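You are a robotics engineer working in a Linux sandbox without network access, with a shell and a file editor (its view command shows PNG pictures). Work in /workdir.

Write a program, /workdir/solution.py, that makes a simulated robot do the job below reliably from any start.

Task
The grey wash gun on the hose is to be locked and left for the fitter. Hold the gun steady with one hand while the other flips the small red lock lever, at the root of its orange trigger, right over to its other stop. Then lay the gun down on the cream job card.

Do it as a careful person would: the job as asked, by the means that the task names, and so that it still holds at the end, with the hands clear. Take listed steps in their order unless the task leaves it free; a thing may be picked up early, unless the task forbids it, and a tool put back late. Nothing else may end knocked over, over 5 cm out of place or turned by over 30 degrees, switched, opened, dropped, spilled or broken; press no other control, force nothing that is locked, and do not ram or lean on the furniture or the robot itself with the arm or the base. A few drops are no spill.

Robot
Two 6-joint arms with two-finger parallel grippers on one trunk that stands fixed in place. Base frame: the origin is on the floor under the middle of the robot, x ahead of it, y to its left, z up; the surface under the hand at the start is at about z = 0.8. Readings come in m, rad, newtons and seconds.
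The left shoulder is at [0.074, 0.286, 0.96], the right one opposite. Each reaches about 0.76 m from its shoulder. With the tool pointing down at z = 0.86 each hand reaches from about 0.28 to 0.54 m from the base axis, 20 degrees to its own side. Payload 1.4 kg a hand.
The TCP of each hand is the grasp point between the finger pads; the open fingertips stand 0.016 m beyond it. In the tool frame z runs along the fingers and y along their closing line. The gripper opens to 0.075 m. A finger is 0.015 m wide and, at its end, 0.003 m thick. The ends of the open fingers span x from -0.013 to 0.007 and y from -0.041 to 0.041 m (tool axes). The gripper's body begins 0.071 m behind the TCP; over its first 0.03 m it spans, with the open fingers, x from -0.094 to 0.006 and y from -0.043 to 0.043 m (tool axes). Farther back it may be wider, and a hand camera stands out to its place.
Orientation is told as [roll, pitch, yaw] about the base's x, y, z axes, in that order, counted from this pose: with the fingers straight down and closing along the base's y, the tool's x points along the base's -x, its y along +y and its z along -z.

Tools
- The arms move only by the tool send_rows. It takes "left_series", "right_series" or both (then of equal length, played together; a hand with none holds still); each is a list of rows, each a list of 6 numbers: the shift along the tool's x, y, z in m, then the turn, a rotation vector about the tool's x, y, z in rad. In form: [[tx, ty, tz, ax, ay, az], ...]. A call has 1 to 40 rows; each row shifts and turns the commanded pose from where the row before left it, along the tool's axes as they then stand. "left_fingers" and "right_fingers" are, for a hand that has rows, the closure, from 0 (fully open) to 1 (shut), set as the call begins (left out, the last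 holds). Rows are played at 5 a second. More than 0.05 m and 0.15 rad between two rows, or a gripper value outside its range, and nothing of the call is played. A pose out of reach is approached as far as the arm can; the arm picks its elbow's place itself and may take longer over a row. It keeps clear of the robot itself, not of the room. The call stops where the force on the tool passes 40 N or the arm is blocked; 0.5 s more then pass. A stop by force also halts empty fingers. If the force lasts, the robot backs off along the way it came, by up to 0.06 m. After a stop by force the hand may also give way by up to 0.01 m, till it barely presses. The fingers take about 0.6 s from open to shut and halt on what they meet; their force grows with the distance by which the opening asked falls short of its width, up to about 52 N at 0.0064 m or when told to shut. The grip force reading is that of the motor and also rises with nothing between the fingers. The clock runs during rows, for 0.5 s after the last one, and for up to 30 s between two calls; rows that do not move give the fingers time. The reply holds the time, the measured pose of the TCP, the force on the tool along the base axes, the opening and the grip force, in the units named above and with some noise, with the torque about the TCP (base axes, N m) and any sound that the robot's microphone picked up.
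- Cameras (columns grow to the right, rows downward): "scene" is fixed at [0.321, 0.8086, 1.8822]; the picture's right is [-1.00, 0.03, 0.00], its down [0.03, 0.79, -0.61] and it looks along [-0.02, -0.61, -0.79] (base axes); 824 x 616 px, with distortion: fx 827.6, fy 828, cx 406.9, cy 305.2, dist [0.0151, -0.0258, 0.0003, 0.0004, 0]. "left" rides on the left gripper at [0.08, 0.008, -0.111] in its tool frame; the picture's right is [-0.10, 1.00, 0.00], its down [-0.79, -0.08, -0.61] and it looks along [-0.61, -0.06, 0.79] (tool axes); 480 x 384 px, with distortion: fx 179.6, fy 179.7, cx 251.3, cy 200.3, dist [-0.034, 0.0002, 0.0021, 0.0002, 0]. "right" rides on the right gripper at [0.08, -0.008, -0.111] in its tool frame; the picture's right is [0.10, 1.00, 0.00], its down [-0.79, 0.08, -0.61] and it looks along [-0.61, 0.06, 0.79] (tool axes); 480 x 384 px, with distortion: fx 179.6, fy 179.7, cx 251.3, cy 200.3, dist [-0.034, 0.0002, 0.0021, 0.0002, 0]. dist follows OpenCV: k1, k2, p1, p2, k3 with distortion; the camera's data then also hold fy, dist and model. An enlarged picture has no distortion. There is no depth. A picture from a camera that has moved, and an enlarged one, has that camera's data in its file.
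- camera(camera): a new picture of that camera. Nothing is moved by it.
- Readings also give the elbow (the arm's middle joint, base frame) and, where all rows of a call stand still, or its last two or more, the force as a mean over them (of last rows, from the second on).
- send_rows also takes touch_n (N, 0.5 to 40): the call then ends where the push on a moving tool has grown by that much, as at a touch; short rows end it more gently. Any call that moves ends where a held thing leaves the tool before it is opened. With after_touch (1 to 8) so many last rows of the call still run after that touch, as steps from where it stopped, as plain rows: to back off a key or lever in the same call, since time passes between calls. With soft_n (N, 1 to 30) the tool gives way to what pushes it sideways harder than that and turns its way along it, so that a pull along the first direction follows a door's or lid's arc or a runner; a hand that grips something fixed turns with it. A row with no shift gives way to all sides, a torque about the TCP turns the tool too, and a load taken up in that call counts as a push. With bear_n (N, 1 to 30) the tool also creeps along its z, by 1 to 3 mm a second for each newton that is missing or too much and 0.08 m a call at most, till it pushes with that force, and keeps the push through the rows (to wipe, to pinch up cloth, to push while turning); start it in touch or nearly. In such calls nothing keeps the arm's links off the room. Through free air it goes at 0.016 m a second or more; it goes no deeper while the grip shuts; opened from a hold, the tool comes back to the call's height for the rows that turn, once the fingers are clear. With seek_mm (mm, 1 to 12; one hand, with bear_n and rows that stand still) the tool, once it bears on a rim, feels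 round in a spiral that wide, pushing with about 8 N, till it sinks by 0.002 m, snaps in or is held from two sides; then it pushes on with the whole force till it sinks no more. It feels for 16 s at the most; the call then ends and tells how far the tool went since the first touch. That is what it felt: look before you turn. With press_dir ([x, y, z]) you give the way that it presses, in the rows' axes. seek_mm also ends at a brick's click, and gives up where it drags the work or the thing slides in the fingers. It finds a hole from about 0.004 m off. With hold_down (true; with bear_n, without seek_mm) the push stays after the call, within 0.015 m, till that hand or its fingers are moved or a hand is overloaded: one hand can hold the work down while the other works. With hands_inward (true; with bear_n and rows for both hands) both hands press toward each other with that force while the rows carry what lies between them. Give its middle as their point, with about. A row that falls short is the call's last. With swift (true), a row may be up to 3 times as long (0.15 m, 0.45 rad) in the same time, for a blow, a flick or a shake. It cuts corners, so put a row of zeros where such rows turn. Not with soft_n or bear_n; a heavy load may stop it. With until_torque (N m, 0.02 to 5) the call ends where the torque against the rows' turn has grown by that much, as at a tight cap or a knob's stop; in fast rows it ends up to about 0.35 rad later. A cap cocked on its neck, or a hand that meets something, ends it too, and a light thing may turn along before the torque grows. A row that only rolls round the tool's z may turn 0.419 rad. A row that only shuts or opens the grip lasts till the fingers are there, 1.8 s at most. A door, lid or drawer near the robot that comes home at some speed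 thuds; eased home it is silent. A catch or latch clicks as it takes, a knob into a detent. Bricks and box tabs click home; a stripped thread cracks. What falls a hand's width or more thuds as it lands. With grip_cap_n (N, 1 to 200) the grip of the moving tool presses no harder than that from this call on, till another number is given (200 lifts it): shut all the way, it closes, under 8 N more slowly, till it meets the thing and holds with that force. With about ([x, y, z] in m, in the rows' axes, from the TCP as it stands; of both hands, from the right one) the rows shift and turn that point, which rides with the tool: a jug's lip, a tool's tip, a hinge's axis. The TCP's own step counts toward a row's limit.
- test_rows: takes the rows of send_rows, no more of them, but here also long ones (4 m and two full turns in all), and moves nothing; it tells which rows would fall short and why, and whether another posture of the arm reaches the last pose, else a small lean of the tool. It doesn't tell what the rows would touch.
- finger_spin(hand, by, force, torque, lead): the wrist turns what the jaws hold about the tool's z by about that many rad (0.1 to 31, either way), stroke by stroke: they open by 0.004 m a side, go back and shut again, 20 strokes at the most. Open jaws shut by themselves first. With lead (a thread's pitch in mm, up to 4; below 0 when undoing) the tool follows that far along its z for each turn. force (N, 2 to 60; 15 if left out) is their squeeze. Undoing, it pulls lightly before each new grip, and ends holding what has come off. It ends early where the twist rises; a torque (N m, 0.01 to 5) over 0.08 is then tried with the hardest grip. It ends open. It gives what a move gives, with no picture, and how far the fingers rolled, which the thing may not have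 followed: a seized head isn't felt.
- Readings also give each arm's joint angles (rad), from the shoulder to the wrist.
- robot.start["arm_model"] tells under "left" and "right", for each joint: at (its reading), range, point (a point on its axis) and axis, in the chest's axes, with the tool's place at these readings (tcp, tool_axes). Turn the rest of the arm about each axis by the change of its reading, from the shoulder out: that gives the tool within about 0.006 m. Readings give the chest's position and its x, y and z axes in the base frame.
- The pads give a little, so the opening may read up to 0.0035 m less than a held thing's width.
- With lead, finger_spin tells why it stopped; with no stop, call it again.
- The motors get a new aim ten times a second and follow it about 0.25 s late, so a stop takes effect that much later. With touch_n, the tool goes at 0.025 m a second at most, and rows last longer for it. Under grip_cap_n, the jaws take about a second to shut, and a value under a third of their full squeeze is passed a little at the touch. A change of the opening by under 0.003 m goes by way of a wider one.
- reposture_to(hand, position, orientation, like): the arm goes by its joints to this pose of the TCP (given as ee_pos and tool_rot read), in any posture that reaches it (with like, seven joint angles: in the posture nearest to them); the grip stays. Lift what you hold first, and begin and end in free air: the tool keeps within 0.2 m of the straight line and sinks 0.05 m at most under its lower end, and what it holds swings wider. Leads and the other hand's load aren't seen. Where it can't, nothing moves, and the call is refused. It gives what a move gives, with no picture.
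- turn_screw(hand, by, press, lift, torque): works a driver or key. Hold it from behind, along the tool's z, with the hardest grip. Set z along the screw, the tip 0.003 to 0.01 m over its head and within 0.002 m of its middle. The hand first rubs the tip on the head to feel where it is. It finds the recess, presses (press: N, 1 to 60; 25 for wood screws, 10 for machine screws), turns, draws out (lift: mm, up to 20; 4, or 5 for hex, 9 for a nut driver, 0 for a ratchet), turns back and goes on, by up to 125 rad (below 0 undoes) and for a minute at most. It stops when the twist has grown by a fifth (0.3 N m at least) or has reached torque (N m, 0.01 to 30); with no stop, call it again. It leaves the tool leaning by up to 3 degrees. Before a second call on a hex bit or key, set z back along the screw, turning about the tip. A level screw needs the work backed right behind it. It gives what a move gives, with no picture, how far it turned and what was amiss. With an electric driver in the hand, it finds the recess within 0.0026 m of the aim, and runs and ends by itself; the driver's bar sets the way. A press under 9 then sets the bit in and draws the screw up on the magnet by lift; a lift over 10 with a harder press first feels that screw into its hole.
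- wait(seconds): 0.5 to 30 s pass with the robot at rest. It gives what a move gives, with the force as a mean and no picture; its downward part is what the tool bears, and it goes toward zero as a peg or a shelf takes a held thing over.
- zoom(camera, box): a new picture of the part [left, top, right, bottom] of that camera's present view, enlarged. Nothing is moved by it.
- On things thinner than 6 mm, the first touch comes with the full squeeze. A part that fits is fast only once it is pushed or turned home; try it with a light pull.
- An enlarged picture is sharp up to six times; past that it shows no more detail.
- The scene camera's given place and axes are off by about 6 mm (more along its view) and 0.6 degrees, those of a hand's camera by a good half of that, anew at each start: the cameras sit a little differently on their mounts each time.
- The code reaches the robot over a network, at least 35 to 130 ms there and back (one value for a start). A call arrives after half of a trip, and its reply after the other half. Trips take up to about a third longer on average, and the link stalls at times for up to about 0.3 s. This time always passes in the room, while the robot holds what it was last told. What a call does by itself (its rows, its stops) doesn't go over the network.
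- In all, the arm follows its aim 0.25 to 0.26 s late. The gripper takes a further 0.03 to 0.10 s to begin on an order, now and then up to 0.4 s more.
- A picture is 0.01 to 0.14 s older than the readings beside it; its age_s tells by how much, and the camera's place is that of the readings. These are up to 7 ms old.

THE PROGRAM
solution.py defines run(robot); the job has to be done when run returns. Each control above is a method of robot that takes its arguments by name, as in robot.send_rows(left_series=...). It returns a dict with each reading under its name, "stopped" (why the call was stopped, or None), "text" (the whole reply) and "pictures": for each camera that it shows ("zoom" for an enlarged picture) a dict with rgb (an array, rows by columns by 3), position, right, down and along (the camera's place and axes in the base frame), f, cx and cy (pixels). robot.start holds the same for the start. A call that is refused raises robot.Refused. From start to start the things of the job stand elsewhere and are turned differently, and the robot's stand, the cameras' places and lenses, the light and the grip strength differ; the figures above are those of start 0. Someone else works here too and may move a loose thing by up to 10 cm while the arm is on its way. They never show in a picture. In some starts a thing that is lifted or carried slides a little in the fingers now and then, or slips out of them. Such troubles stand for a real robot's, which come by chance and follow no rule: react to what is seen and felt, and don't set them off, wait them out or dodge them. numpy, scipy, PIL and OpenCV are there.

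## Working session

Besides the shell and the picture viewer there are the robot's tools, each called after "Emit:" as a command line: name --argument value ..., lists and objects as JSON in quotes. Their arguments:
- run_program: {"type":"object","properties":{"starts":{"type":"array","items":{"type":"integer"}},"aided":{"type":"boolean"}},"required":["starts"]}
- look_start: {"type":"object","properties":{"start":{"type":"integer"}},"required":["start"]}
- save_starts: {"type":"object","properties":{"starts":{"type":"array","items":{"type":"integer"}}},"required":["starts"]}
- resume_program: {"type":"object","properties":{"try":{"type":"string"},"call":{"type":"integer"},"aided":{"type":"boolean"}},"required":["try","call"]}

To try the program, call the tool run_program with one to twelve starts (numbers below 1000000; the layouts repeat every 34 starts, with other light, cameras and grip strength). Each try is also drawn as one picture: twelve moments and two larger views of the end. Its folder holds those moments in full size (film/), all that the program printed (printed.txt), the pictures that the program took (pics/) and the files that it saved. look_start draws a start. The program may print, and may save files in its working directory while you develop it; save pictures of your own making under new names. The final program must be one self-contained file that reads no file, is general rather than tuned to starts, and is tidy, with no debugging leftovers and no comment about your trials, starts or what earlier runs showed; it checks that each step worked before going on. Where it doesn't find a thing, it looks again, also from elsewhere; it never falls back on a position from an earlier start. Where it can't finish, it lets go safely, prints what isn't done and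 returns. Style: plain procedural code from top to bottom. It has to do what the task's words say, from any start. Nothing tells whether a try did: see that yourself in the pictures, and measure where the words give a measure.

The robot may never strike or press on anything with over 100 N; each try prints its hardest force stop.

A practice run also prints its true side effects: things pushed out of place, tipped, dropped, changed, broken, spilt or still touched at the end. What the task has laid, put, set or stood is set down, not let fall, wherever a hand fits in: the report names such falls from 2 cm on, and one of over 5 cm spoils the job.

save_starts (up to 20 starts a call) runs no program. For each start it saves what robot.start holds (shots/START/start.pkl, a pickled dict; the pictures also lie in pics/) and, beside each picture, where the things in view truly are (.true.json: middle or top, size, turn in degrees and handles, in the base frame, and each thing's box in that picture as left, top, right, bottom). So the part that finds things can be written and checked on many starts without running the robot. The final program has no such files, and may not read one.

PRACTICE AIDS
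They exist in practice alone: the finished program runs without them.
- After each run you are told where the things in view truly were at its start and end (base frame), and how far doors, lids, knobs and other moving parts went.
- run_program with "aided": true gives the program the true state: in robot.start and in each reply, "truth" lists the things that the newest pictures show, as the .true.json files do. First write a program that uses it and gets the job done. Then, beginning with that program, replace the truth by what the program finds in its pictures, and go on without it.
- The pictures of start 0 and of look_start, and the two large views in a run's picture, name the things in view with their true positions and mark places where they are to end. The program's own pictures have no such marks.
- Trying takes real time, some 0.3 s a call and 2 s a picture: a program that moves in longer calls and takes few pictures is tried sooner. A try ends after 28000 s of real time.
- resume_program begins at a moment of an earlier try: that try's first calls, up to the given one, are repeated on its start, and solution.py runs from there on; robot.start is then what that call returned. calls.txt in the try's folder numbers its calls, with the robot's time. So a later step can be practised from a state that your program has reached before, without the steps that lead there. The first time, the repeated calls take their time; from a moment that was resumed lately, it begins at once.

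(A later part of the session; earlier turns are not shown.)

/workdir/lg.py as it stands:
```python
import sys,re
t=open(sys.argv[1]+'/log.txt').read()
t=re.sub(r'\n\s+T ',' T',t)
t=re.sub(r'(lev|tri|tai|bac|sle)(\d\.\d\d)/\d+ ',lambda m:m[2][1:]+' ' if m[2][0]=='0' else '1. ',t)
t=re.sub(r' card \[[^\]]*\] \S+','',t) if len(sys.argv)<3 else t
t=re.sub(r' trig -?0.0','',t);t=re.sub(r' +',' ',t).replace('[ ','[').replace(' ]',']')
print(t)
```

```bash
cd /workdir && sed -n 300,500p main.py
```

```text
        sheet[82 + u0:82 + u1, 82 + v0:82 + v1, 0] = cover
    sheet = cv2.warpAffine(sheet, cv2.getRotationMatrix2D((82, 82), np.degrees(yaw), 1), (165, 165))
    sheet = cv2.resize(sheet, (66, 66), interpolation=cv2.INTER_AREA)
    return blur(sheet[..., 0], 0.8), sheet[..., 1]


def match_card(picture, screens):
    """The best match of the card's print on the bench: its score and its pose, or None."""
    low, high = CARD_AREA
    nx, ny = np.round((high - low) / CELL).astype(int)
    xs, ys = low[0] + (np.arange(2 * nx) - 0.5) * CELL / 2, low[1] + (np.arange(2 * ny) - 0.5) * CELL / 2
    points = np.stack(np.broadcast_arrays(xs[:, None], ys[None, :], BENCH), -1)
    pixels = project(picture, points).astype(np.float32)
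    image = picture['rgb'].astype(np.float32)
    for corners in screens:
        cv2.fillConvexPoly(image, cv2.convexHull(project(picture, corners).round().astype(np.int32)), (0, 0, 0))
    top = cv2.resize(cv2.remap(image, pixels[..., 0], pixels[..., 1], cv2.INTER_LINEAR), (ny, nx),
                     interpolation=cv2.INTER_AREA)
    grey = top.mean(2)
    best = 0.0, None
    if not grey.any():
        return best

    # Dark things and streaks longer than the card (rails, edges) are left out of the comparison.
    ink = np.clip(1 - grey / np.maximum(cv2.morphologyEx(grey, cv2.MORPH_CLOSE, np.ones((5, 5))), 1), 0, 0.5)
    dark = blur(grey, 1.5) < 0.52 * np.percentile(grey[grey > 0], 75)
    marked = ndimage.binary_dilation(blur(ink, 1) > 0.08, np.ones((3, 1))) | dark
    clear = cv2.erode((~dark & ~ndimage.binary_opening(marked, np.ones((1, 65)))).astype(np.float32), np.ones((5, 5)))
    ink = blur(ink * clear, 0.7) * clear
    yellow = np.log((top[..., 0] + top[..., 1] + 2) / (2 * top[..., 2] + 2)) * clear
    cream = blur(yellow, 7) / (blur(clear, 7) + 1e-4) - blur(yellow, 28) / (blur(clear, 28) + 1e-4)

    size = [fft.next_fast_len(n + 34, True) for n in grey.shape]
    spectra = fft.rfft2(np.array([clear, ink, ink * ink]), size)
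    for yaw in np.radians(np.arange(0, 360, 6)):
        pattern, area = card_pattern(yaw)
        kernels = fft.rfft2(np.array([area, pattern * area, pattern ** 2 * area])[:, ::-1, ::-1], size)
        sums = fft.irfft2(spectra[[0, 1, 2, 0, 0, 1]] * kernels[[0, 0, 0, 1, 2, 1]], size)
        count, i, ii, t, tt, it = sums[:, 33:33 + nx, 33:33 + ny]
        count, shown = np.maximum(count, 1), np.clip(t / (pattern * area).sum(), 0, 1)
        spread = np.maximum(ii - i * i / count + count * 0.015 ** 2, 1e-6) * np.maximum(tt - t * t / count, 1e-3)
        score = (it - i * t / count) / np.sqrt(spread) * shown ** 0.35 * (shown > 0.25)
        score *= 0.85 + 0.15 * ramp(cream, 0, 0.02)
        cell = np.unravel_index(score.argmax(), score.shape)
        if score[cell] > best[0]:
            best = float(score[cell]), np.r_[low + (np.array(cell) + 0.5) * CELL, GUN_LEVEL, 0, 0, yaw]
    return best


def bench_marks(picture, half):
    """Places and looks of the marks on the bench, in a picture that is told in a lying thing's frame."""
    steps = np.arange(-half, half, 0.0005)
    points = np.stack(np.broadcast_arrays(steps[:, None], steps[None, :], BENCH - GUN_LEVEL), -1)
    pixels = project(picture, points).astype(np.float32)
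    top = cv2.remap(blur(picture['rgb'].astype(np.float32).mean(2), 0.6), pixels[..., 0], pixels[..., 1],
                    cv2.INTER_LINEAR)
    top = np.clip(top * 200 / max(np.percentile(top, 80), 40), 0, 255).astype(np.uint8)
    marks, looks = cv2.SIFT_create(contrastThreshold=0.02).detectAndCompute(top, None)
    if not marks:
        return np.zeros((0, 2)), np.zeros((0, 128), np.float32)
    return np.array([mark.pt[::-1] for mark in marks]) * 0.0005 - half, looks


# ---------------------------------------------------------------- moving

def read_pose(hand):
    """The fingertip's place and the tool's axes, as the motors tell them."""
    axes = Rotation.from_euler('xyz', state['reading'][hand + '_tool_rot']).as_matrix() @ DOWN
    return np.array(state['reading'][hand + '_ee_pos']) + axes @ TIP, axes


def tool_frame(hand):
    tip, axes = read_pose(hand)
    return tip - axes @ TIP, axes


def opening(hand):
    return state['reading'][hand + '_gripper_width']


def jacobian(hand):
    model, angles = state['robot'].start['arm_model'][hand], state['reading'][hand + '_joint angles']
    origin, axes = np.array(state['reading']['chest position']), np.array(state['reading']['chest axes']).T
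    tip, columns = read_pose(hand)[0], []
    for j in JOINTS:
        axis, point = np.array(model['axis'][j]) / np.linalg.norm(model['axis'][j]), np.array(model['point'][j])
        columns.append(np.r_[np.cross(axes @ axis, tip - axes @ point - origin), axes @ axis])
        turn = Rotation.from_rotvec(axis * (angles[j] - model['at'][j])).as_matrix()
        origin, axes = origin + axes @ (point - turn @ point), axes @ turn
    return np.array(columns).T


def joint_turns(hand, poses):
    """Roughly how far each joint turns from one pose to the next."""
    jac = jacobian(hand)
    return [np.linalg.solve(jac, np.r_[next_tip - tip, turn_between(axes, next_axes)])
            for (tip, axes), (next_tip, next_axes) in zip(poses, poses[1:])]


def rows_through(poses, step, turn=0.12):
    """Rows that take the fingertip from the first pose through the others in straight lines."""
    rows = []
    for (tip, axes), (next_tip, next_axes) in zip(poses, poses[1:]):
        spin = Rotation.from_matrix(axes.T @ next_axes).as_rotvec()
        n = max(1, int(np.ceil(max(np.linalg.norm(next_tip - tip) / step, np.linalg.norm(spin) / turn))))
        for i in range(n):
            before, after = (axes @ Rotation.from_rotvec(spin * k / n).as_matrix() for k in (i, i + 1))
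            rows.append(np.r_[before.T @ ((next_tip - tip) / n - (after - before) @ TIP), spin / n].tolist())
    return rows


def reachable(hand, poses):
    rows = rows_through([read_pose(hand)] + poses, 0.06, 0.25)[:40]
    return 'fall short' not in state['robot'].test_rows(**{hand + '_series': rows})['text']


def send(hand, poses, step=0.03, width=None, pause=0):
    """Move through the poses, keeping track of each joint's slack. False if the arm was stopped."""
    poses = [read_pose(hand)] + poses
    rows = rows_through(poses, step) + [[0.0] * 6] * pause
    fingers = {} if width is None else {hand + '_fingers': float(np.clip(1 - width / FULL_OPENING, 0, 1))}
    for first in range(0, len(rows), 40):
        reply = state['reading'] = state['robot'].send_rows(**{hand + '_series': rows[first:first + 40]}, **fingers)
        if reply['stopped'] or 'out of reach' in reply['text']:
            state['slack'][hand] = np.zeros(6)
            return False
    for turns in joint_turns(hand, poses):
        state['slack'][hand] = np.clip(state['slack'][hand] + turns, -PLAY, PLAY)
    return True


def set_fingers(hand, width):
    return send(hand, [], width=width, pause=5)


def glide(hand, tips, axes=None, step=0.01):
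    """Bring the fingertip closely through these places, taking up the joints' slack before each."""
    jac, start = jacobian(hand), read_pose(hand)
    wanted = [start] + [(tip, start[1] if axes is None else axes) for tip in np.atleast_2d(tips)]
    slack, poses = state['slack'][hand], []
    for turns, *leg in zip(joint_turns(hand, wanted), wanted, wanted[1:]):
        slack = slack + (PLAY * np.sign(turns) - slack) * np.clip(np.abs(turns) / 0.003, 0, 1)
        lead = jac @ (slack - state['slack'][hand])
        poses += [(tip + lead[:3], Rotation.from_rotvec(lead[3:]).as_matrix() @ now) for tip, now in leg]
    return send(hand, poses, step)


def rise(hand, way=(0, 0, 1)):
    """Take the fingertips this way till they are clear of what lies on the bench."""
    for _ in range(3):
        tip = read_pose(hand)[0]
        if tip[2] < BENCH + 0.058:
            glide(hand, tip + np.divide(way, way[2]) * (BENCH + 0.07 - tip[2]), step=0.012)


def go_to_rest(hand, axes=None):
    rise(hand)
    tip, now = read_pose(hand)
    axes = now if axes is None else axes
    if np.linalg.norm(tip - REST[hand]) < 0.02 and np.linalg.norm(turn_between(now, axes)) < 0.1:
        return
    over = np.r_[(tip[:2] + 2 * REST[hand][:2]) / 3, max(tip[2], 0.9)]
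    if not send(hand, [(over, now), (REST[hand], now), (REST[hand], axes)]):
        send(hand, [(REST[hand], axes)])


# ---------------------------------------------------------------- looking

def camera_of(name):
    if name == 'scene':
        return state['lens'][name]
    origin, axes = tool_frame(name)
    return seen_from(state['lens'][name], -axes.T @ origin, axes.T)


def whole_view(name):
    return state['robot'].camera(camera=name)['pictures'][name]


def close_view(name, points, margin):
    """An enlarged picture that holds the points with this margin (m) around them."""
    camera = camera_of(name)
    pixels, size = project(camera, points), np.array(camera['rgb'].shape[1::-1])
    margin *= camera['f'] / np.linalg.norm(points.mean(0) - camera['position'])
    half = np.clip((np.ptp(pixels, axis=0) / 2 / size).max() + margin / size[0], 1 / 12, 1 / 2) * size
    middle = np.clip((pixels.min(0) + pixels.max(0)) / 2, half, size - half)
    box = [int(edge) for edge in np.r_[middle - half, middle + half]]
    return state['robot'].zoom(camera=name, box=box)['pictures']['zoom']


def find_mount(hand):
    """Where the fingers truly are for this hand's camera, which sits a little off its given place."""
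    origin, axes = tool_frame(hand)
    width = opening(hand)
    tips = np.array([(0.006, side * 0.04, z) for side in (1, -1) for z in (0.015, -0.012)]) @ axes.T + origin
    picture = seen_from(close_view(hand, tips, 0.012), origin, axes)
    return fit_shape(picture, colour_maps(picture), lambda mount: finger_shape(mount, width), np.zeros(6),
                     np.zeros(6), np.array([0.003] * 3 + [0.006] * 3))[0]


def finger_screens(name):
```

```bash
cd /workdir && ls runs | tail -20 && python3 lg.py runs/012_27* | head -120
```

```text
004_start17
005_start17
006_start17
007_start18
007_start24
007_start7
007_start9
008_start18
009_start18
010_start18
011_start0
011_start1
011_start14
011_start15
012_start12
012_start15
012_start2
012_start22
012_start27
012_start31Traceback (most recent call last):
  File "/workdir/lg.py", line 2, in <module>
    t=open(sys.argv[1]+'/log.txt').read()
      ~~~~^^^^^^^^^^^^^^^^^^^^^^^^
FileNotFoundError: [Errno 2] No such file or directory: 'runs/012_27*/log.txt'
```

```bash
cd /workdir && python3 lg.py runs/012_start27 | cut -c1-260 | head -80
```

```text
0.0 > find_gun
 look1 scene [396.1 -113.8 816.2] [-1.5 0.1 0.7 -0.] .79 .85 .55 .49 .77 T[399. -119. 812.] ax [0.01, 0.01] lock 0.0 yaw -0 foot 0.798
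0.0 > find_card
 card 0.83 (array([318.8, 291.2]), np.float64(246.00000000000003)) T [399. -119. 812.] ax [0.01, 0.01] lock 0.0 yaw -0 foot 0.798
0.0 > let_go left
0.0 > go_to_rest left
4.0 > go_to_rest right
6.6 > find_gun
 look2 scene [396.1 -113.8 816.3] [-1.4 0. 0.6 -0.] .84 .85 .56 .52 .78 T[399. -119. 812.] ax [0.01, 0.01] lock 0.0 yaw -0 foot 0.798
6.6 > go_to_rest left
6.6 > go_to_rest right
 unreachable left_series left hand would fall short: row 8 (row 8: the arm can't take that pose from this posture; short by 0.009 m and 0.0 rad; another posture of the arm reaches the last pose)
6.6 > take right
6.6 > hover right
 look3 right [395.6 -107. 809.1] [2. 2.2 -3.6 -0.] .58 .88 .79 .88 .87 tip [46.1 11.2 64.5] att [-6. -2. -27.] T[399. -119. 812.] ax [0.01, 0.01] lock 0.0 yaw -0 foot 0.798
9.7 > close_in right
11.9 glide right [447.6 -92.1 835.3] err [-2.3 -1. -0.7] F [2.4, 1.4, 1.5] w 0.0598 
 look4 right [396.2 -111. 808.6] [2.1 2.2 -4.3 0.] .60 .89 .89 .90 .80 tip [47.1 22.4 25.4] att [-9. -0. -25.] T[399. -119. 812.] ax [0.01, 0.01] lock 0.0 yaw -0 foot 0.798
13.2 glide right [447. -95.4 835.1] err [1.6 0.8 -0.5] F [-0.3, 1.6, 0.4] w 0.0598 
 look5 right [396.6 -111.2 808.7] [2.4 2.2 -4.1 0.] .60 .87 .87 .90 .82 tip [50.2 21.3 25.4] att [-10. 0. -25.] T[399. -119. 812.] ax [0.01, 0.01] lock 0.0 yaw -0 foot 0.798
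14.8 glide right [447.4 -94.1 818.2] err [0.4 0.5 1.8] F [0.7, 2.3, 3.5] w 0.0598 
 look6 right [396.6 -112.5 808.2] [2.6 1.9 -4. 0.] .62 .86 .90 .88 .79 tip [49.9 22.9 10.9] att [-10. -0. -25.] T[399. -119. 812.] ax [0.01, 0.01] lock 0.0 yaw -0 foot 0.798
16.4 glide right [446.9 -93.4 800.8] err [0.7 0.4 2.] F [0.5, 0.3, 3.6] w 0.0601 
 look7 right [397.1 -113. 807.7] [2.7 2.1 -4.1 0.] .66 .96 .91 .90 .73 tip [49.7 23.4 -5.8] att [-10. -0. -25.] T[399. -119. 812.] ax [0.01, 0.01] lock 0.0 yaw -0 foot 0.798
17.6 glide right [446.9 -93.3 800.2] err [0.7 0.5 2.4] F [1.5, 1.4, 4.9] w 0.0599 
 look8 right [397.2 -112.9 807.8] [2.7 2.2 -4.2 0.] .62 .95 .89 .90 .73 tip [49.6 23.5 -5.8] att [-10. 0. -25.] T[399. -119. 812.] ax [0.01, 0.01] lock 0.0 yaw -0 foot 0.798
 FAILED close_in
17.6 > let_go right
20.0 glide right [447.6 -92.8 870.] err [-1.1 -0.5 -7.8] F [-0.7, -0.4, -1.9] w 0.0598 
 FAILED take
20.0 > let_go left
20.0 > go_to_rest left
20.0 > go_to_rest right
22.8 > find_gun
 look9 scene [396.2 -113.7 816.5] [-1.4 0.1 0.6 -0.] .83 .86 .56 .50 .77 T[399. -119. 812.] ax [0.01, 0.01] lock 0.0 yaw -0 foot 0.798
22.8 > go_to_rest left
22.8 > go_to_rest right
 unreachable left_series left hand would fall short: row 8 (row 8: the arm can't take that pose from this posture; short by 0.009 m and 0.0 rad; another posture of the arm reaches the last pose)
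22.8 > take right
22.8 > hover right
 look10 right [394.6 -108. 809.3] [2.2 2.4 -3.6 -0.] .64 .89 .91 .88 .89 tip [40.5 13.3 59.7] att [-6. -2. -27.] T[399. -119. 812.] ax [0.01, 0.01] lock 0.0 yaw -0 foot 0.798
25.9 > close_in right
28.2 glide right [446.7 -93. 835.6] err [2.2 0.9 3.3] F [0.2, 1.8, 1.1] w 0.0598 
 look11 right [396.4 -111. 808.4] [2.2 2.2 -4.1 0.] .80 .87 .90 .90 .85 tip [50.2 23.7 29.9] att [-9. 1. -25.] T[399. -119. 812.] ax [0.01, 0.01] lock 0.0 yaw -0 foot 0.798
29.5 glide right [447.4 -95.4 834.9] err [1. 0.2 -1.4] F [-0.6, -1.1, 1.9] w 0.0598 
 look12 right [396.3 -111.7 808.4] [2.3 2.2 -4.1 0.] .63 .87 .89 .90 .81 tip [50.3 21. 24.7] att [-10. -0. -25.] T[399. -119. 812.] ax [0.01, 0.01] lock 0.0 yaw -0 foot 0.798
31.1 glide right [447.1 -94.6 817.9] err [-0.8 -0.7 -0.6] F [-1.1, -0.1, 3.3] w 0.0598 
 look13 right [396.4 -112.1 808.2] [2.6 2. -4.1 0.] .62 .87 .90 .92 .77 tip [48.7 20.8 8.2] att [-10. -1. -24.] T[399. -119. 812.] ax [0.01, 0.01] lock 0.0 yaw -0 foot 0.798
32.8 glide right [446.7 -93. 800.7] err [-0.6 0.7 1.7] F [-1.8, -1.8, 4.8] w 0.0598 
 look14 right [396.8 -111.4 807.7] [2.5 2.2 -4.1 0.] .65 .91 .91 .89 .73 tip [48.7 22.3 -6.] att [-10. 0. -25.] T[399. -119. 812.] ax [0.01, 0.01] lock 0.0 yaw -0 foot 0.798
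34.1 glide right [446.5 -91.6 800.1] err [-0.5 -0.8 2.5] F [-4.1, -3.3, 3.5] w 0.0599 
 look15 right [396.7 -111.7 807.9] [2.6 2.1 -4. 0.] .64 .92 .91 .90 .74 tip [48.6 22.5 -6.1] att [-10. 0. -25.] T[399. -119. 812.] ax [0.01, 0.01] lock 0.0 yaw -0 foot 0.798
 FAILED close_in
34.1 > let_go right
36.3 glide right [446. -92.4 870.] err [1.2 1.1 -7.6] F [2.2, 1.1, -2.7] w 0.0603 
 FAILED take
36.3 > let_go left
36.3 > go_to_rest left
36.3 > go_to_rest right
39.1 > find_gun
 look16 scene [396. -113.9 816.4] [-1.4 0.1 0.7 -0.] .82 .86 .58 .51 .77 T[398. -120. 812.] ax [0.01, 0.01] lock 0.0 yaw 1 foot 0.798
39.1 > go_to_rest left
39.1 > go_to_rest right
 unreachable left_series left hand would fall short: row 8 (row 8: the arm can't take that pose from this posture; short by 0.01 m and 0.0 rad; another posture of the arm reaches the last pose)
39.1 > take right
39.1 > hover right
 look17 right [394.5 -108.1 809.5] [2.2 2.3 -3.5 -0.] .66 .89 .89 .88 .89 tip [38.6 9.3 60.7] att [-6. -2. -27.] T[398. -120. 812.] ax [0.01, 0.01] lock 0.0 yaw 1 foot 0.798
42.4 > close_in right
44.6 glide right [446.5 -93.2 835.9] err [1. 1.9 -0.4] F [-3.8, -1.7, 0.5] w 0.0603 
 look18 right [395.7 -111.2 808.3] [2.3 2.1 -4.1 -0.] .63 .85 .89 .89 .81 tip [49.7 24.5 26.6] att [-9. 0. -25.] T[398. -120. 812.] ax [0.01, 0.01] lock 0.0 yaw 1 foot 0.798
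46.0 glide right [446.5 -95.5 834.9] err [-0. 0.3 -0.] F [-1.5, -0.1, 1.4] w 0.0603 
 look19 right [396.1 -111.6 808.8] [2. 2.3 -4.2 -0.] .60 .88 .88 .90 .79 tip [48.5 21. 25.8] att [-10. 0. -25.] T[398. -120. 812.] ax [0.01, 0.01] lock 0.0 yaw 1 foot 0.798
47.6 glide right [447. -94.5 818.1] err [1.4 2.2 1.8] F [0.2, -0.2, 3.3] w 0.0603 
 look20 right [395.7 -111.1 807.9] [2.6 1.9 -3.8 0.] .62 .87 .89 .88 .80 tip [51.6 22.8 11.2] att [-10. -0. -25.] T[398. -120. 812.] ax [0.01, 0.01] lock 0.0 yaw 1 foot 0.798
49.3 glide right [446. -91.9 800.4] err [0.2 -0.3 2.4] F [-0.7, -0.3, 4.6] w 0.0601 
 look21 right [396.3 -112. 807.8] [2.5 2.1 -4.1 0.] .64 .92 .91 .90 .74 tip [49.1 23. -5.8] att [-10. 0. -25.] T[398. -120. 812.] ax [0.01, 0.01] lock 0.0 yaw 1 foot 0.798
50.5 glide right [446.1 -92.2 800.3] err [0.2 0.3 2.2] F [1.6, 0.4, 6.6] w 0.0596 
 look22 right [396.3 -112. 807.7] [2.6 2.2 -4. 0.] .64 .93 .91 .88 .73 tip [49.3 23.3 -6.] att [-10. -0. -25.] T[398. -120. 812.] ax [0.01, 0.01] lock 0.0 yaw 1 foot 0.798
 FAILED close_in
50.5 > let_go right
```

```bash
cd /workdir && python3 lg.py runs/012_start15 x | cut -c1-280 | head -150
```

```text
0.0 > find_gun
 look1 scene [459.3 -161.8 810.4] [-0.3 0. -0. -0.] .84 .88 .72 .65 .66 T[449. -169. 812.] ax [0.01, 0.01] lock 0.0 yaw -0 foot 0.798 card [502. 16.] 35.0
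0.0 > find_card
 card 0.88 (array([513.8, 21.3]), np.float64(36.0)) T [449. -169. 812.] ax [0.01, 0.01] lock 0.0 yaw -0 foot 0.798 card [502. 16.] 35.0
0.0 > let_go left
0.0 > go_to_rest left
5.3 > go_to_rest right
6.7 > find_gun
 look2 scene [459.3 -161.8 810.5] [-0.3 0. 0. -0.] .84 .87 .72 .65 .65 T[449. -169. 812.] ax [0.01, 0.01] lock 0.0 yaw -0 foot 0.798 card [502. 16.] 35.0
6.7 > go_to_rest left
6.7 > go_to_rest right
 unreachable left_series left hand would fall short: row 9, 10, 11, 12 (row 9: the arm can't take that pose from this posture; short by 0.042 m and 0.0 rad; no clear posture reaches the last pose from here; it does with the t
6.7 > take right
6.7 > hover right
 look3 right [438.6 -173.4 816.1] [-3.5 2.1 3.1 -0.] .91 .92 .69 .87 .87 tip [58.8 21.2 68.7] att [-13. 4. -26.] T[449. -169. 812.] ax [0.01, 0.01] lock 0.0 yaw -0 foot 0.798 card [502. 16.] 35.0
9.9 > close_in right
12.3 glide right [497.8 -147.2 833.8] err [2. 1.1 -0.1] F [0.8, 0.2, 2.3] w 0.0601 
 look4 right [439.8 -172.3 816.6] [-2.8 2.1 3.3 -0.] .86 .87 .70 .89 .84 tip [51.7 22.7 25.] att [-11. -0. -25.] T[449. -169. 812.] ax [0.01, 0.01] lock 0.0 yaw -0 foot 0.798 card [502. 16.] 35.0
13.8 glide right [497.2 -148.7 834.7] err [-1.2 0.7 -4.4] F [4.3, 2.1, -0.5] w 0.0601 
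 look5 right [440.3 -173.2 816.9] [-2.5 2.3 3.3 -0.] .84 .87 .83 .89 .83 tip [47.5 22.2 21.2] att [-10. -1. -25.] T[449. -169. 812.] ax [0.01, 0.01] lock 0.0 yaw -0 foot 0.798 card [502. 16.] 35.0
15.4 glide right [497.6 -148.4 818.1] err [1.6 2. 5.4] F [-0.4, -0.7, 2.5] w 0.0601 
 look6 right [440.8 -174.2 816.1] [-2.4 2.2 3.3 -0.] .76 .86 .84 .89 .80 tip [50.5 24.7 15.1] att [-10. 0. -25.] T[449. -169. 812.] ax [0.01, 0.01] lock 0.0 yaw -0 foot 0.798 card [502. 16.] 35.0
16.8 glide right [497.8 -149.6 817.3] err [-2. -1.5 -3.1] F [-2.3, -0.3, 2.5] w 0.0601 
 look7 right [440.6 -173.4 816.3] [-2.6 2.3 3.1 -0.] .59 .85 .85 .91 .79 tip [47.3 20.1 5.6] att [-10. -0. -25.] T[449. -169. 812.] ax [0.01, 0.01] lock 0.0 yaw -0 foot 0.798 card [502. 16.] 35.0
18.5 glide right [497.3 -148.1 800.3] err [0.5 -0.4 1.5] F [-2.2, -1.8, 3.0] w 0.0601 
 look8 right [440.6 -171.8 816.] [-2.5 2.4 3.2 -0.] .62 .93 .89 .92 .75 tip [49.9 21.4 -6.4] att [-10. -0. -25.] T[449. -169. 812.] ax [0.01, 0.01] lock 0.0 yaw -0 foot 0.798 card [502. 16.] 35.0
19.7 glide right [496.7 -146.9 799.9] err [-0. 0.7 1.7] F [-4.9, -2.5, 1.9] w 0.06 
 look9 right [440.7 -171.2 816.4] [-2.5 2.4 3.3 -0.] .65 .92 .90 .87 .75 tip [49.1 22.9 -6.9] att [-10. 0. -25.] T[449. -169. 812.] ax [0.01, 0.01] lock 0.0 yaw -0 foot 0.798 card [502. 16.] 35.0
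19.7 > set_fingers right
 width 0.0482
 look10 right [440.9 -167.6 816.2] [-2.8 2.4 2.5 0.] .65 .91 .88 .72 .77 tip [48.4 20. -6.8] att [-9. 0. -24.] T[449. -166. 812.] ax [0.0, 0.02] lock 0.0 yaw -0 foot 0.798 card [502. 16.] 35.0
21.8 > carry right
23.8 glide right [496.8 -146.4 823.6] err [-7. -1.6 -16.1] F [0.2, 0.0, -4.9] w 0.0482 
 look11 right [434.5 -169. 824.4] [-3.5 3.9 2.5 0.] .59 .90 .84 .71 .90 tip [48.3 19.9 -7.3] att [-9. 1. -24.] T[442. -167. 818.] ax [0.04, 0.03] lock 0.0 yaw -1 foot 0.798 card [502. 16.] 35.0
25.6 glide right [489.8 -148. 821.3] err [-0.7 0.4 -0.2] F [1.3, 0.3, -5.0] w 0.0482 
 look12 right [433.6 -168.9 837.8] [-3.4 4.3 2.4 0.] .60 .90 .84 .68 .90 tip [48.5 20.3 -6.7] att [-9. 1. -24.] T[441. -167. 832.] ax [0.04, 0.02] lock 0.0 yaw -1 foot 0.812 card [502. 16.] 35.0
 !! ['stopped in row 11 (right hand): the held thing left the tool; the commanded pose is now the measured one']
28.8 glide right [390.4 -81. 821.5] err [22.7 -7.5 8.8] F [-1.8, 0.3, -0.7] w 0.0002 STOPPED
 FAILED carry
28.8 > let_go right
30.4 glide right [413.2 -88.4 870.] err [0.7 0.6 -4.6] F [-2.6, -2.2, -1.8] w 0.0002 
30.4 > let_go left
30.4 > go_to_rest left
30.4 > go_to_rest right
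32.7 > find_gun
 look13 scene [415.1 -130.9 809.7] [-0.3 0.1 4.3 -0.] .79 .87 .76 .65 .67 T[405. -138. 812.] ax [0.01, 0.01] lock 0.0 yaw 4 foot 0.798 card [502. 16.] 35.0
32.7 > go_to_rest left
32.7 > go_to_rest right
 unreachable left_series left hand would fall short: row 9, 10, 11 (row 9: the arm can't take that pose from this posture; short by 0.042 m and 0.0 rad; no clear posture reaches the last pose from here; it does with the tool 
32.7 > take right
32.7 > hover right
 look14 right [394.6 -143.5 816.3] [-3.3 1.9 7.5 -0.] .91 .89 .66 .84 .93 tip [58.1 20.6 65.2] att [-13. 3. -26.] T[405. -138. 812.] ax [0.01, 0.01] lock 0.0 yaw 4 foot 0.798 card [502. 16.] 35.0
36.5 > close_in right
38.8 glide right [451.6 -113.4 834.1] err [2.8 -0.5 1.3] F [0.3, 0.3, 2.9] w 0.06 
 look15 right [395.8 -142.8 816.3] [-3. 2.2 7.7 -0.] .91 .85 .77 .89 .85 tip [52. 20.7 27.1] att [-11. -0. -26.] T[405. -138. 812.] ax [0.01, 0.01] lock 0.0 yaw 4 foot 0.798 card [502. 16.] 35.0
40.3 glide right [451.5 -114.7 834.3] err [-0.7 0.3 -1.2] F [2.7, 2.0, -1.4] w 0.06 
 look16 right [396.6 -144.4 816.8] [-2.8 2.1 7.5 -0.] .61 .85 .87 .90 .85 tip [47.9 22.5 24.2] att [-10. -0. -25.] T[405. -138. 812.] ax [0.01, 0.01] lock 0.0 yaw 4 foot 0.798 card [502. 16.] 35.0
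41.6 glide right [452.2 -116.6 834.9] err [-0.6 1. -1.8] F [3.7, 2.4, -1.3] w 0.06 
 look17 right [396.7 -144. 816.8] [-2.8 2.1 7.4 0.] .83 .85 .82 .89 .85 tip [48.5 21. 24.1] att [-10. -0. -25.] T[405. -138. 812.] ax [0.01, 0.01] lock 0.0 yaw 4 foot 0.798 card [502. 16.] 35.0
43.5 glide right [452.1 -114.9 817.9] err [1.6 0.5 1.3] F [0.3, -0.9, 2.5] w 0.06 
 look18 right [396.8 -143.8 816.3] [-2.5 2.1 7.6 0.] .59 .85 .82 .94 .82 tip [51.1 22.2 10.6] att [-10. 0. -25.] T[405. -138. 812.] ax [0.01, 0.01] lock 0.0 yaw 4 foot 0.798 card [502. 16.] 35.0
45.1 glide right [451.5 -113.9 800.2] err [-0.2 0.7 1.2] F [-2.1, -1.8, 2.7] w 0.06 
 look19 right [396.8 -142.1 816.1] [-2.5 2.3 7.6 0.] .62 .94 .91 .95 .78 tip [49.4 22.6 -6.8] att [-10. 0. -25.] T[405. -138. 812.] ax [0.01, 0.01] lock 0.0 yaw 4 foot 0.798 card [502. 16.] 35.0
45.1 > set_fingers right
 width 0.0478
 look20 right [396.8 -139.5 816.2] [-2.8 2.4 7. 0.] .61 .91 .90 .84 .77 tip [48.7 20.1 -6.6] att [-9. 1. -25.] T[405. -135. 812.] ax [0.0, 0.01] lock 0.0 yaw 4 foot 0.798 card [502. 16.] 35.0
47.1 > carry right
49.2 glide right [451.1 -113.8 823.5] err [-5.7 -2.1 -12.7] F [0.0, 0.0, -6.0] w 0.0478 
 look21 right [391.2 -141.4 827.5] [-4. 3.8 6.9 0.] .60 .90 .84 .82 .91 tip [48.9 20.2 -6.7] att [-9. 1. -25.] T[399. -138. 822.] ax [0.03, 0.03] lock 0.0 yaw 4 foot 0.802 card [502. 16.] 35.0
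50.7 glide right [445.4 -115.9 821.5] err [-0.4 0. -0.1] F [0.1, -0.8, -4.6] w 0.0478 
 look22 right [390.9 -141.5 838.3] [-4.2 3.9 6.8 -0.] .68 .89 .85 .83 .87 tip [48.8 20.5 -6.9] att [-9. 1. -25.] T[398. -139. 832.] ax [0.04, 0.03] lock 0.0 yaw 5 foot 0.812 card [502. 16.] 35.0
53.0 glide right [390.8 -80.9 821.2] err [8.8 4.7 4.4] F [7.0, 3.5, -4.7] w 0.0465 
 look23 right [341. -96.9 841.5] [-6.5 5. 2.1 -0.] .59 .90 .83 .88 .94 tip [51.3 20.2 -4.2] att [-9. 5. -27.] T[349. -93. 836.] ax [0.05, 0.07] lock 0.0 yaw -2 foot 0.811 card [502. 16.] 35.0
53.0 > let_go right
53.0 > set_down right
55.5 glide right [399.6 -76.2 797.2] err [3.4 2.3 7.4] F [3.0, -0.2, 1.7] w 0.0466 
56.7 glide right [403.1 -74. 797.2] err [1.9 0.7 6.9] F [2.4, 0.8, 4.6] w 0.0466 
56.7 > set_fingers right
 width 0.0563
60.5 glide right [404.4 -74.1 870.] err [-4.6 -3.4 -8.6] F [-0.4, -0.8, -3.4] w 0.0563 
60.5 > let_go left
60.5 > go_to_rest left
60.5 > go_to_rest right
63.0 > find_gun
 look24 scene [366.3 -93.5 809.6] [-0.3 -0. 9. -0.] .85 .85 .80 .61 .66 T[355. -101. 812.] ax [0.01, 0.01] lock 0.0 yaw 9 foot 0.798 card [502. 16.] 35.0
63.0 > go_to_rest left
63.0 > go_to_rest right
63.0 > take left
63.0 > hover left
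 look25 left [351.5 -107.1 816.3] [-2.5 -0.8 8.8 -0.] .72 .89 .58 .85 .83 tip [67.9 26.7 59.8] att [-10. 2. -24.] T[355. -101. 812.] ax [0.01, 0.01] lock 0.0 yaw 9 foot 0.798 card [502. 16.] 35.0
66.4 > close_in left
68.7 glide left [396.7 -76.6 842.1] err [0.5 -0.5 -2.2] F [7.6, -7.5, -0.4] w 0.06 
 look26 left [350.4 -107.1 816.7] [-2.5 -1.3 8.7 -0.] .91 .86 .93 .88 .91 tip [50.4 21.1 22.9] att [-10. 0. -24.] T[355. -101. 812.] ax [0.01, 0.01] lock 0.0 yaw 9 foot 0.798 card [502. 16.] 35.0
70.2 glide left [395.7 -76.8 826.1] err [-0.4 -1.5 2.4] F [2.8, -2.6, 0.5] w 0.06 
 look27 left [350.1 -107.2 816.4] [-2.4 -1.4 8.7 -0.] .90 .90 .90 .89 .87 tip [48.5 20.8 11.6] att [-10. -0. -25.] T[355. -101. 812.] ax [0.01, 0.01] lock 0.0 yaw 9 foot 0.798 card [502. 16.] 35.0
71.8 glide left [395.5 -76.1 808.5] err [0.9 -1. 2.4] F [0.7, 0.2, 2.2] w 0.06 
 look28 left [349.8 -106.6 815.9] [-1.8 -1.1 9.1 -0.] .71 1. .91 .86 .79 tip [49.9 21.6 -5.4] att [-10. -1. -26.] T[355. -101. 812.] ax [0.01, 0.01] lock 0.0 yaw 9 foot 0.798 card [502. 16.] 35.0
73.1 glide left [395.3 -75.9 808.1] err [0.4 -0.8 1.2] F [-0.2, 0.2, 0.9] w 0.06 
 look29 left [349.9 -106.4 816.2] [-1.8 -1. 9.1 -0.] .71 1. .89 .85 .80 tip [49.2 22. -7.3] att [-10. -0. -25.] T[355. -101. 812.] ax [0.01, 0.01] lock 0.0 yaw 9 foot 0.798 card [502. 16.] 35.0
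73.1 > set_fingers left
 width 0.0481
 look30 left [350.1 -103.9 816.1] [-2.1 -1.4 8.8 -0.] .70 1. .91 .95 .81 tip [48.6 19.7 -7.4] att [-10. 0. -25.] T[355. -99. 812.] ax [0.0, 0.01] lock 0.0 yaw 9 foot 0.798 card [502. 16.] 35.0
75.2 > carry left
77.3 glide left [396. -76.9 831.3] err [-4.6 6.8 -16.6] F [1.7, -0.9, -3.1] w 0.048 
 look31 left [346.1 -97.8 821.6] [-0.6 -0.6 9. -0.] .67 .95 .91 .88 .87 tip [48.2 20. -7.7] att [-10. 0. -24.] T[350. -92. 816.] ax [0.02, -0.02] lock 0.0 yaw 8 foot 0.799 card [502. 16.] 35.0
79.0 glide left [391.4 -70.1 831.2] err [-0.9 1.3 -2.2] F [-0.8, 0.2, -4.9] w 0.0482 
 look32 left [344.9 -96.7 836.] [-0.1 -0.3 9. 0.] .67 1. .91 .90 .92 tip [48.6 20.2 -7.7] att [-10. 0. -24.] T[349. -91. 831.] ax [0.03, -0.02] lock 0.0 yaw 8 foot 0.812 card [502. 16.] 35.0
80.6 glide left [383.4 -79.5 831.1] err [8. 2. 2.6] F [6.6, -6.1, -3.0] w 0.0482 
 look33 left [342.4 -99.9 839.6] [-0.6 -1. 2.1 0.] .67 1. .93 .83 .93 tip [48.9 20.3 -7.1] att [-10. 1. -25.] T[349. -93. 834.] ax [0.01, -0.02] lock 0.0 yaw 2 foot 0.82 card [502. 16.] 35.0
80.6 > set_down left
83.0 glide left [391.4 -77.5 807.1] err [-0.2 -2.5 5.1] F [1.9, -0.2, -0.1] w 0.0482 
84.2 glide left [391.2 -80. 807.1] err [0.5 -0.1 3.6] F [0.7, 1.1, 0.9] w 0.0478 
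84.2 > go_to_rest right
 look34 left [342.7 -102.1 816.6] [-1.6 -1.4 2.1 -0.] .67 1. .91 .87 .81 tip [48.9 19.9 -7.3] att [-10. 1. -25.] T[349. -95. 812.] ax [0.0, 0.0] lock 0.0 yaw 2 foot 0.799 card [502. 16.] 35.0
87.6 > push_lever
87.6 > hover right
 look35 right [337.5 -90.3 819.5] [0.2 0.2 5.6 0.] .96 .90 .90 .69 .76 tip [-25.5 -82.4 62.7] att [-84. 28. 28.] T[349. -95. 812.] ax [0.0, 0.0] lock 0.0 yaw 2 foot 0.799 card [502. 16.] 35.0
89.6 > close_in right
92.3 glide right [343.1 -143.7 837.] err [0.4 -0.7 2.1] F [-3.5, -1.9, -0.2] w 0.0 
 look36 right [338.5 -92.1 819.1] [-0.1 0.2 5.7 0.] .96 .88 .91 .67 .73 tip [-5.8 -51.6 28.2] att [-80. 28. 27.] T[349. -96. 812.] ax [0.01, 0.0] lock 0.0 yaw 3 foot 0.799 card [502. 16.] 35.0
94.1 glide right [350.2 -133.4 819.9] err [-3.5 -0.4 -1.1] F [-2.7, -2.0, 2.8] w 0.0 
 look37 right [339.2 -92.4 818.7] [-0.2 0.3 5.6 0.] .99 .89 .94 .66 .79 tip [-2.1 -40.9 8.3] att [-80. 28. 27.] T[349. -96. 812.] ax [0.01, 0.0] lock 0.0 yaw 3 foot 0.799 card [502. 16.] 35.0
95.3 glide right [350.7 -133.8 819.5] err [0.5 0.7 -0.8] F [-2.2, -0.3, 1.4] w 0.0 
 look38 right [339.2 -92.8 818.8] [-0.4 0.4 5.7 0.] .96 .91 .88 .66 .82 tip [2.5 -40.2 8.] att [-80. 28. 27.] T[349. -96. 812.] ax [0.01, 0.0] lock 0.0 yaw 3 foot 0.799 card [502. 16.] 35.0
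96.9 glide right [355.5 -125.4 806.7] err [-0.3 -1.6 1.1] F [-3.1, -0.4, 2.7] w 0.0 
 look39 right [339.7 -92.6 818.2] [-0.4 0.5 5.7 0.] .93 .89 .91 .66 .79 tip [6.5 -34.7 -2.2] att [-80. 29. 27.] T[349. -96. 812.] ax [0.01, 0.0] lock 0.0 yaw 3 foot 0.799 card [502. 16.] 35.0
99.0 glide right [356.8 -118.1 806.1] err [1.1 -0.4 -1.4] F [-2.6, -0.8, 1.1] w 0.0 
 look40 right [339.9 -92.8 818.1] [-0.3 0.4 5.7 2.3] .80 .90 .93 .69 .89 tip [10. -26.2 -5.1] att [-80. 28. 27.] T[349. -96. 812.] ax [0.01, 0.0] lock 1.9 yaw 3 foot 0.798 card [502. 16.] 35.0
100.4 glide right [359.4 -113.1 805.8] err [-2.1 -1. -1.1] F [-3.3, -2.3, -0.3] w 0.0 
 look41 right [340.3 -92.7 818.4] [-0.2 0.2 5.7 10.3] .72 .93 .93 .68 .90 tip [9.5 -21.9 -5.4] att [-80. 27. 27.] T[349. -96. 812.] ax [0.01, 0.0] lock 10.2 yaw 3 foot 0.798 card [502. 16.] 35.0
102.1 glide right [360.9 -108.9 806.1] err [-1.1 -0.5 -1.9] F [-3.3, -2.2, 0.7] w 0.0 
 look42 right [340.7 -92.6 818.2] [-0.1 0. 5.8 29.9] .53 .91 .90 .69 .92 tip [11.9 -17.5 -5.6] att [-80. 27. 27.] T[349. -96. 812.] ax [0.01, 0.0] lock 30.0 yaw 3 foot 0.798 card [502. 16.] 35.0
103.6 glide right [361.7 -107.2 805.8] err [0.3 -2.6 -1.7] F [1.5, -2.7, -1.8] w 0.0 
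 look43 right [340.6 -92.6 817.8] [-0.2 -0. 5.9 29.9] .58 .88 .91 .68 .93 tip [14. -18. -5.5] att [-80. 28. 26.] T[349. -96. 812.] ax [0.01, 0.0] lock 30.0 yaw 3 foot 0.798 card [502. 16.] 35.0
106.8 glide right [345.8 -146.4 836.6] err [1.8 3.9 4.3] F [-0.3, 2.4, -1.2] w 0.0 
 look44 right [339.7 -94.2 818.8] [-0.1 0.4 5.4 29.9] .73 .94 .92 .67 .79 tip [-2.6 -48. 30.2] att [-79. 30. 27.] T[349. -96. 812.] ax [0.01, 0.0] lock 30.0 yaw 3 foot 0.798 card [502. 16.] 35.0
108.7 glide right [336.8 -163.7 870.] err [-1.6 0.9 -1.4] F [-0.6, 1.2, -3.1] w 0.0 
108.7 > go_to_rest right
 follow scene [513.6 21.1] marks 304 T [349. -96. 812.] ax [0.01, 0.0] lock 30.0 yaw 3 foot 0.798 card [502. 16.] 35.0
110.7 > carry left
113.3 glide left [392.1 -80.4 831.9] err [-0.9 2. -8.7] F [3.3, -0.7, -4.2] w 0.0477 
 look45 left [341.9 -100.5 829.7] [-0.9 -0.7 2.1 30.] .55 .75 .91 .86 .93 tip [49.2 20. -7.4] att [-11. 1. -25.] T[348. -94. 824.] ax [0.02, -0.01] lock 30.0 yaw 3 foot 0.808 card [502. 16.] 35.0
114.7 glide left [391.2 -78.5 831.5] err [-0.2 0.2 -1.1] F [4.5, -3.7, -5.3] w 0.0477 
 look46 left [341.7 -100.6 836.9] [-0.8 -0.7 2.1 30.] .55 .80 .91 .85 .93 tip [49.2 20.4 -7.3] att [-10. 1. -25.] T[348. -94. 831.] ax [0.02, -0.01] lock 30.0 yaw 3 foot 0.815 card [502. 16.] 35.0
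 unreachable left_series left hand would fall short: row 3 (row 3: the arm can't take that pose from this posture; short by 0.018 m and 0.0 rad; no clear posture reaches the last pose from here; it does with the tool turned b
 unreachable left_series left hand would fall short: row 3 (row 3: the arm can't take that pose from this posture; short by 0.016 m and 0.035 rad; no clear posture reaches the last pose from here; it does with the tool turned
 unreachable left_series left hand would fall short: row 3 (row 3: the arm can't take that pose from this posture; short by 0.027 m and 0.052 rad; no clear posture reaches the last pose from here; it does with the tool turned
 unreachable left_series left hand would fall short: row 3 (row 3: the arm can't take that pose from this posture; short by 0.015 m and 0.07 rad; no clear posture reaches the last pose from here; it does with the tool turned 
 unreachable left_series left hand would fall short: row 3 (row 3: the arm can't take that pose from this posture; short by 0.037 m and 0.175 rad; no clear posture reaches the last pose from here; it does with the tool turned
 unreachable left_series left hand would fall short: row 3 (row 3: the arm can't take that pose from this posture; short by 0.018 m and 0.0 rad; no clear posture reaches the last pose from here; it does with the tool turned b
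```

View /workdir/start0/pics/000_scene.png

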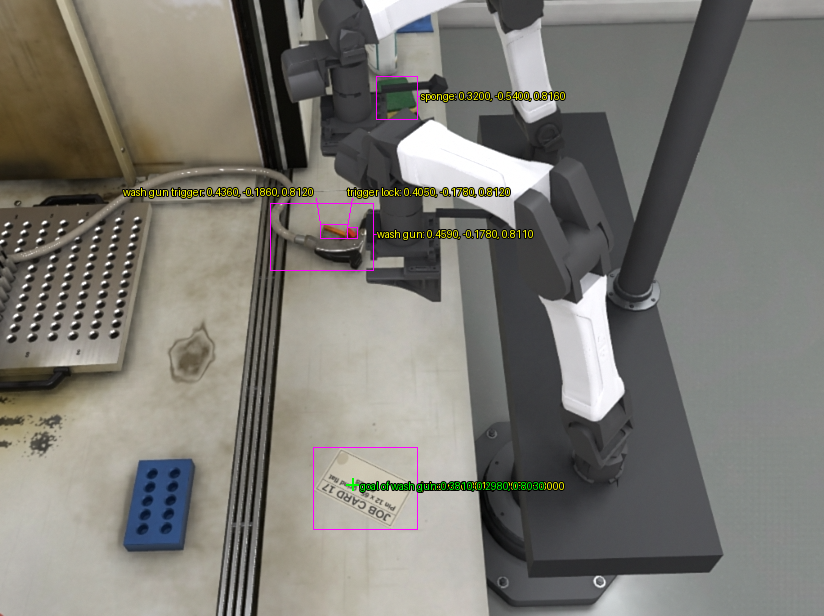

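```bash
cd /workdir && ls runs/012_start2 | head -30; ls runs/012_start2/film; python3 lg.py runs/012_start2 x | cut -c1-260 | tail -32
```

```text
calls.txt
film
film.png
fit01.pkl
fit01_scene.jpg
fit02.pkl
fit02_scene.jpg
fit03.pkl
fit03_right.jpg
fit04.pkl
fit04_right.jpg
fit05.pkl
fit05_right.jpg
fit06.pkl
fit06_right.jpg
fit07.pkl
fit07_right.jpg
fit08.pkl
fit08_right.jpg
fit09.pkl
fit09_right.jpg
fit10.pkl
fit10_right.jpg
fit11.pkl
fit11_scene.jpg
fit12.pkl
fit12_left.jpg
fit13.pkl
fit13_left.jpg
fit14.pkl
00_0s.png
01_2s.png
02_12s.png
03_25s.png
04_35s.png
05_49s.png
06_62s.png
07_73s.png
08_84s.png
09_97s.png
10_109s.png
11_115s.png
83.7 glide right [340.7 -147. 870.] err [-3.8 -1.1 -3.5] F [-2.0, 1.9, -0.5] w 0.0 
83.7 > go_to_rest right
 follow scene [508.7 271.1] marks 305 T [350. -78. 812.] ax [0.01, 0.0] lock 30.0 yaw 5 foot 0.798 card [505. 274.] 18.0
85.9 > carry left
89.2 glide left [397. -48.7 825.2] err [-2.7 3. -12.6] F [4.0, -1.5, -5.6] w 0.0472 
 look32 left [344. -68.7 820.9] [2.7 3.4 2.5 30.] .52 .85 .93 .90 .89 tip [49.9 20.4 -6.1] att [-9. 0. -26.] T[347. -75. 820.] ax [0.02, -0.02] lock 30.0 yaw 5 foot 0.802 card [505. 274.] 18.0
90.9 glide left [394.2 -45.6 825.3] err [0.3 -0.1 -1.] F [4.5, -3.3, -5.6] w 0.0472 
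 look33 left [344. -69. 833.3] [2.7 3.5 2.3 30.] .50 .81 .91 .90 .93 tip [50.1 20.8 -6.9] att [-9. 0. -26.] T[347. -75. 832.] ax [0.03, -0.02] lock 30.0 yaw 5 foot 0.813 card [505. 274.] 18.0
96.5 glide left [514.1 177.3 824.4] err [-7.3 -12.7 -2.2] F [-8.7, 1.8, -2.7] w 0.0472 
 look34 left [454.9 146.6 833.8] [2.2 4.9 -2.8 30.] .59 .85 .93 .76 .93 tip [50. 20.1 -7.5] att [-10. 0. -26.] T[456. 141. 835.] ax [0.07, -0.02] lock 30.0 yaw -2 foot 0.81 card [505. 274.] 18.0
 follow scene [508.7 271.1] marks 305 T [456. 141. 835.] ax [0.07, -0.02] lock 30.0 yaw -2 foot 0.81 card [505. 274.] 18.0
 follow left [509.9 278.3] marks 305 T [456. 141. 835.] ax [0.07, -0.02] lock 30.0 yaw -2 foot 0.81 card [505. 274.] 18.0
96.5 > carry left
102.0 glide left [515.1 298.8 822.] err [-0.3 -4.1 -2.5] F [-1.8, -1.2, -3.4] w 0.0472 
 look35 left [463.6 274.5 831.4] [1.1 5.4 -0.1 30.] .59 .87 .93 .89 .92 tip [50.3 20.1 -7.2] att [-10. 0. -26.] T[465. 270. 832.] ax [0.08, -0.01] lock 30.0 yaw 2 foot 0.808 card [505. 274.] 18.0
102.0 > let_go left
102.0 > set_down left
104.1 glide left [514.7 294.8 796.6] err [3.7 0.2 9.6] F [0.4, -0.1, -1.6] w 0.0472 
105.3 glide left [518.4 295. 796.6] err [2.9 -0.7 5.4] F [-1.2, -0.4, 1.9] w 0.0471 
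106.5 glide left [521.2 294.3 796.6] err [0.2 -0.2 4.6] F [-1.7, -0.4, 4.2] w 0.0471 
106.5 > set_fingers left
 width 0.0573
111.0 glide left [521.1 293.6 870.] err [8.6 1. -4.3] F [0.1, 0.0, -2.1] w 0.0571 
111.0 > go_to_rest left
113.8 > find_gun
 look36 scene REJECTED [474.3 272.5 811.2] [0. 0.2 -8.5 30.] .38 .15 .05 .54 .07 T[474. 278. 812.] ax [0.01, 0.01] lock 30.0 yaw -18 foot 0.798 card [507. 274.] 7.0
 look37 left [472.3 277.5 804.4] [1.1 2.6 -19.3 30.] .81 .93 .71 .68 .72 tip [-151.2 -141.5 139.6] att [10. -0. -27.] T[474. 278. 812.] ax [0.01, 0.01] lock 30.0 yaw -18 foot 0.798 card [507. 274.] 7.0
 look38 scene [481.1 273.8 818.3] [-0.9 0.2 -17.9 30.] .37 .64 .65 .61 .61 T[474. 278. 812.] ax [0.01, 0.01] lock 30.0 yaw -18 foot 0.798 card [507. 274.] 7.0
 follow scene [514.1 269.7] marks 305 T [474. 278. 812.] ax [0.01, 0.01] lock 30.0 yaw -18 foot 0.798 card [507. 274.] 7.0
 off [-10.7 10.]
end 113.8
```

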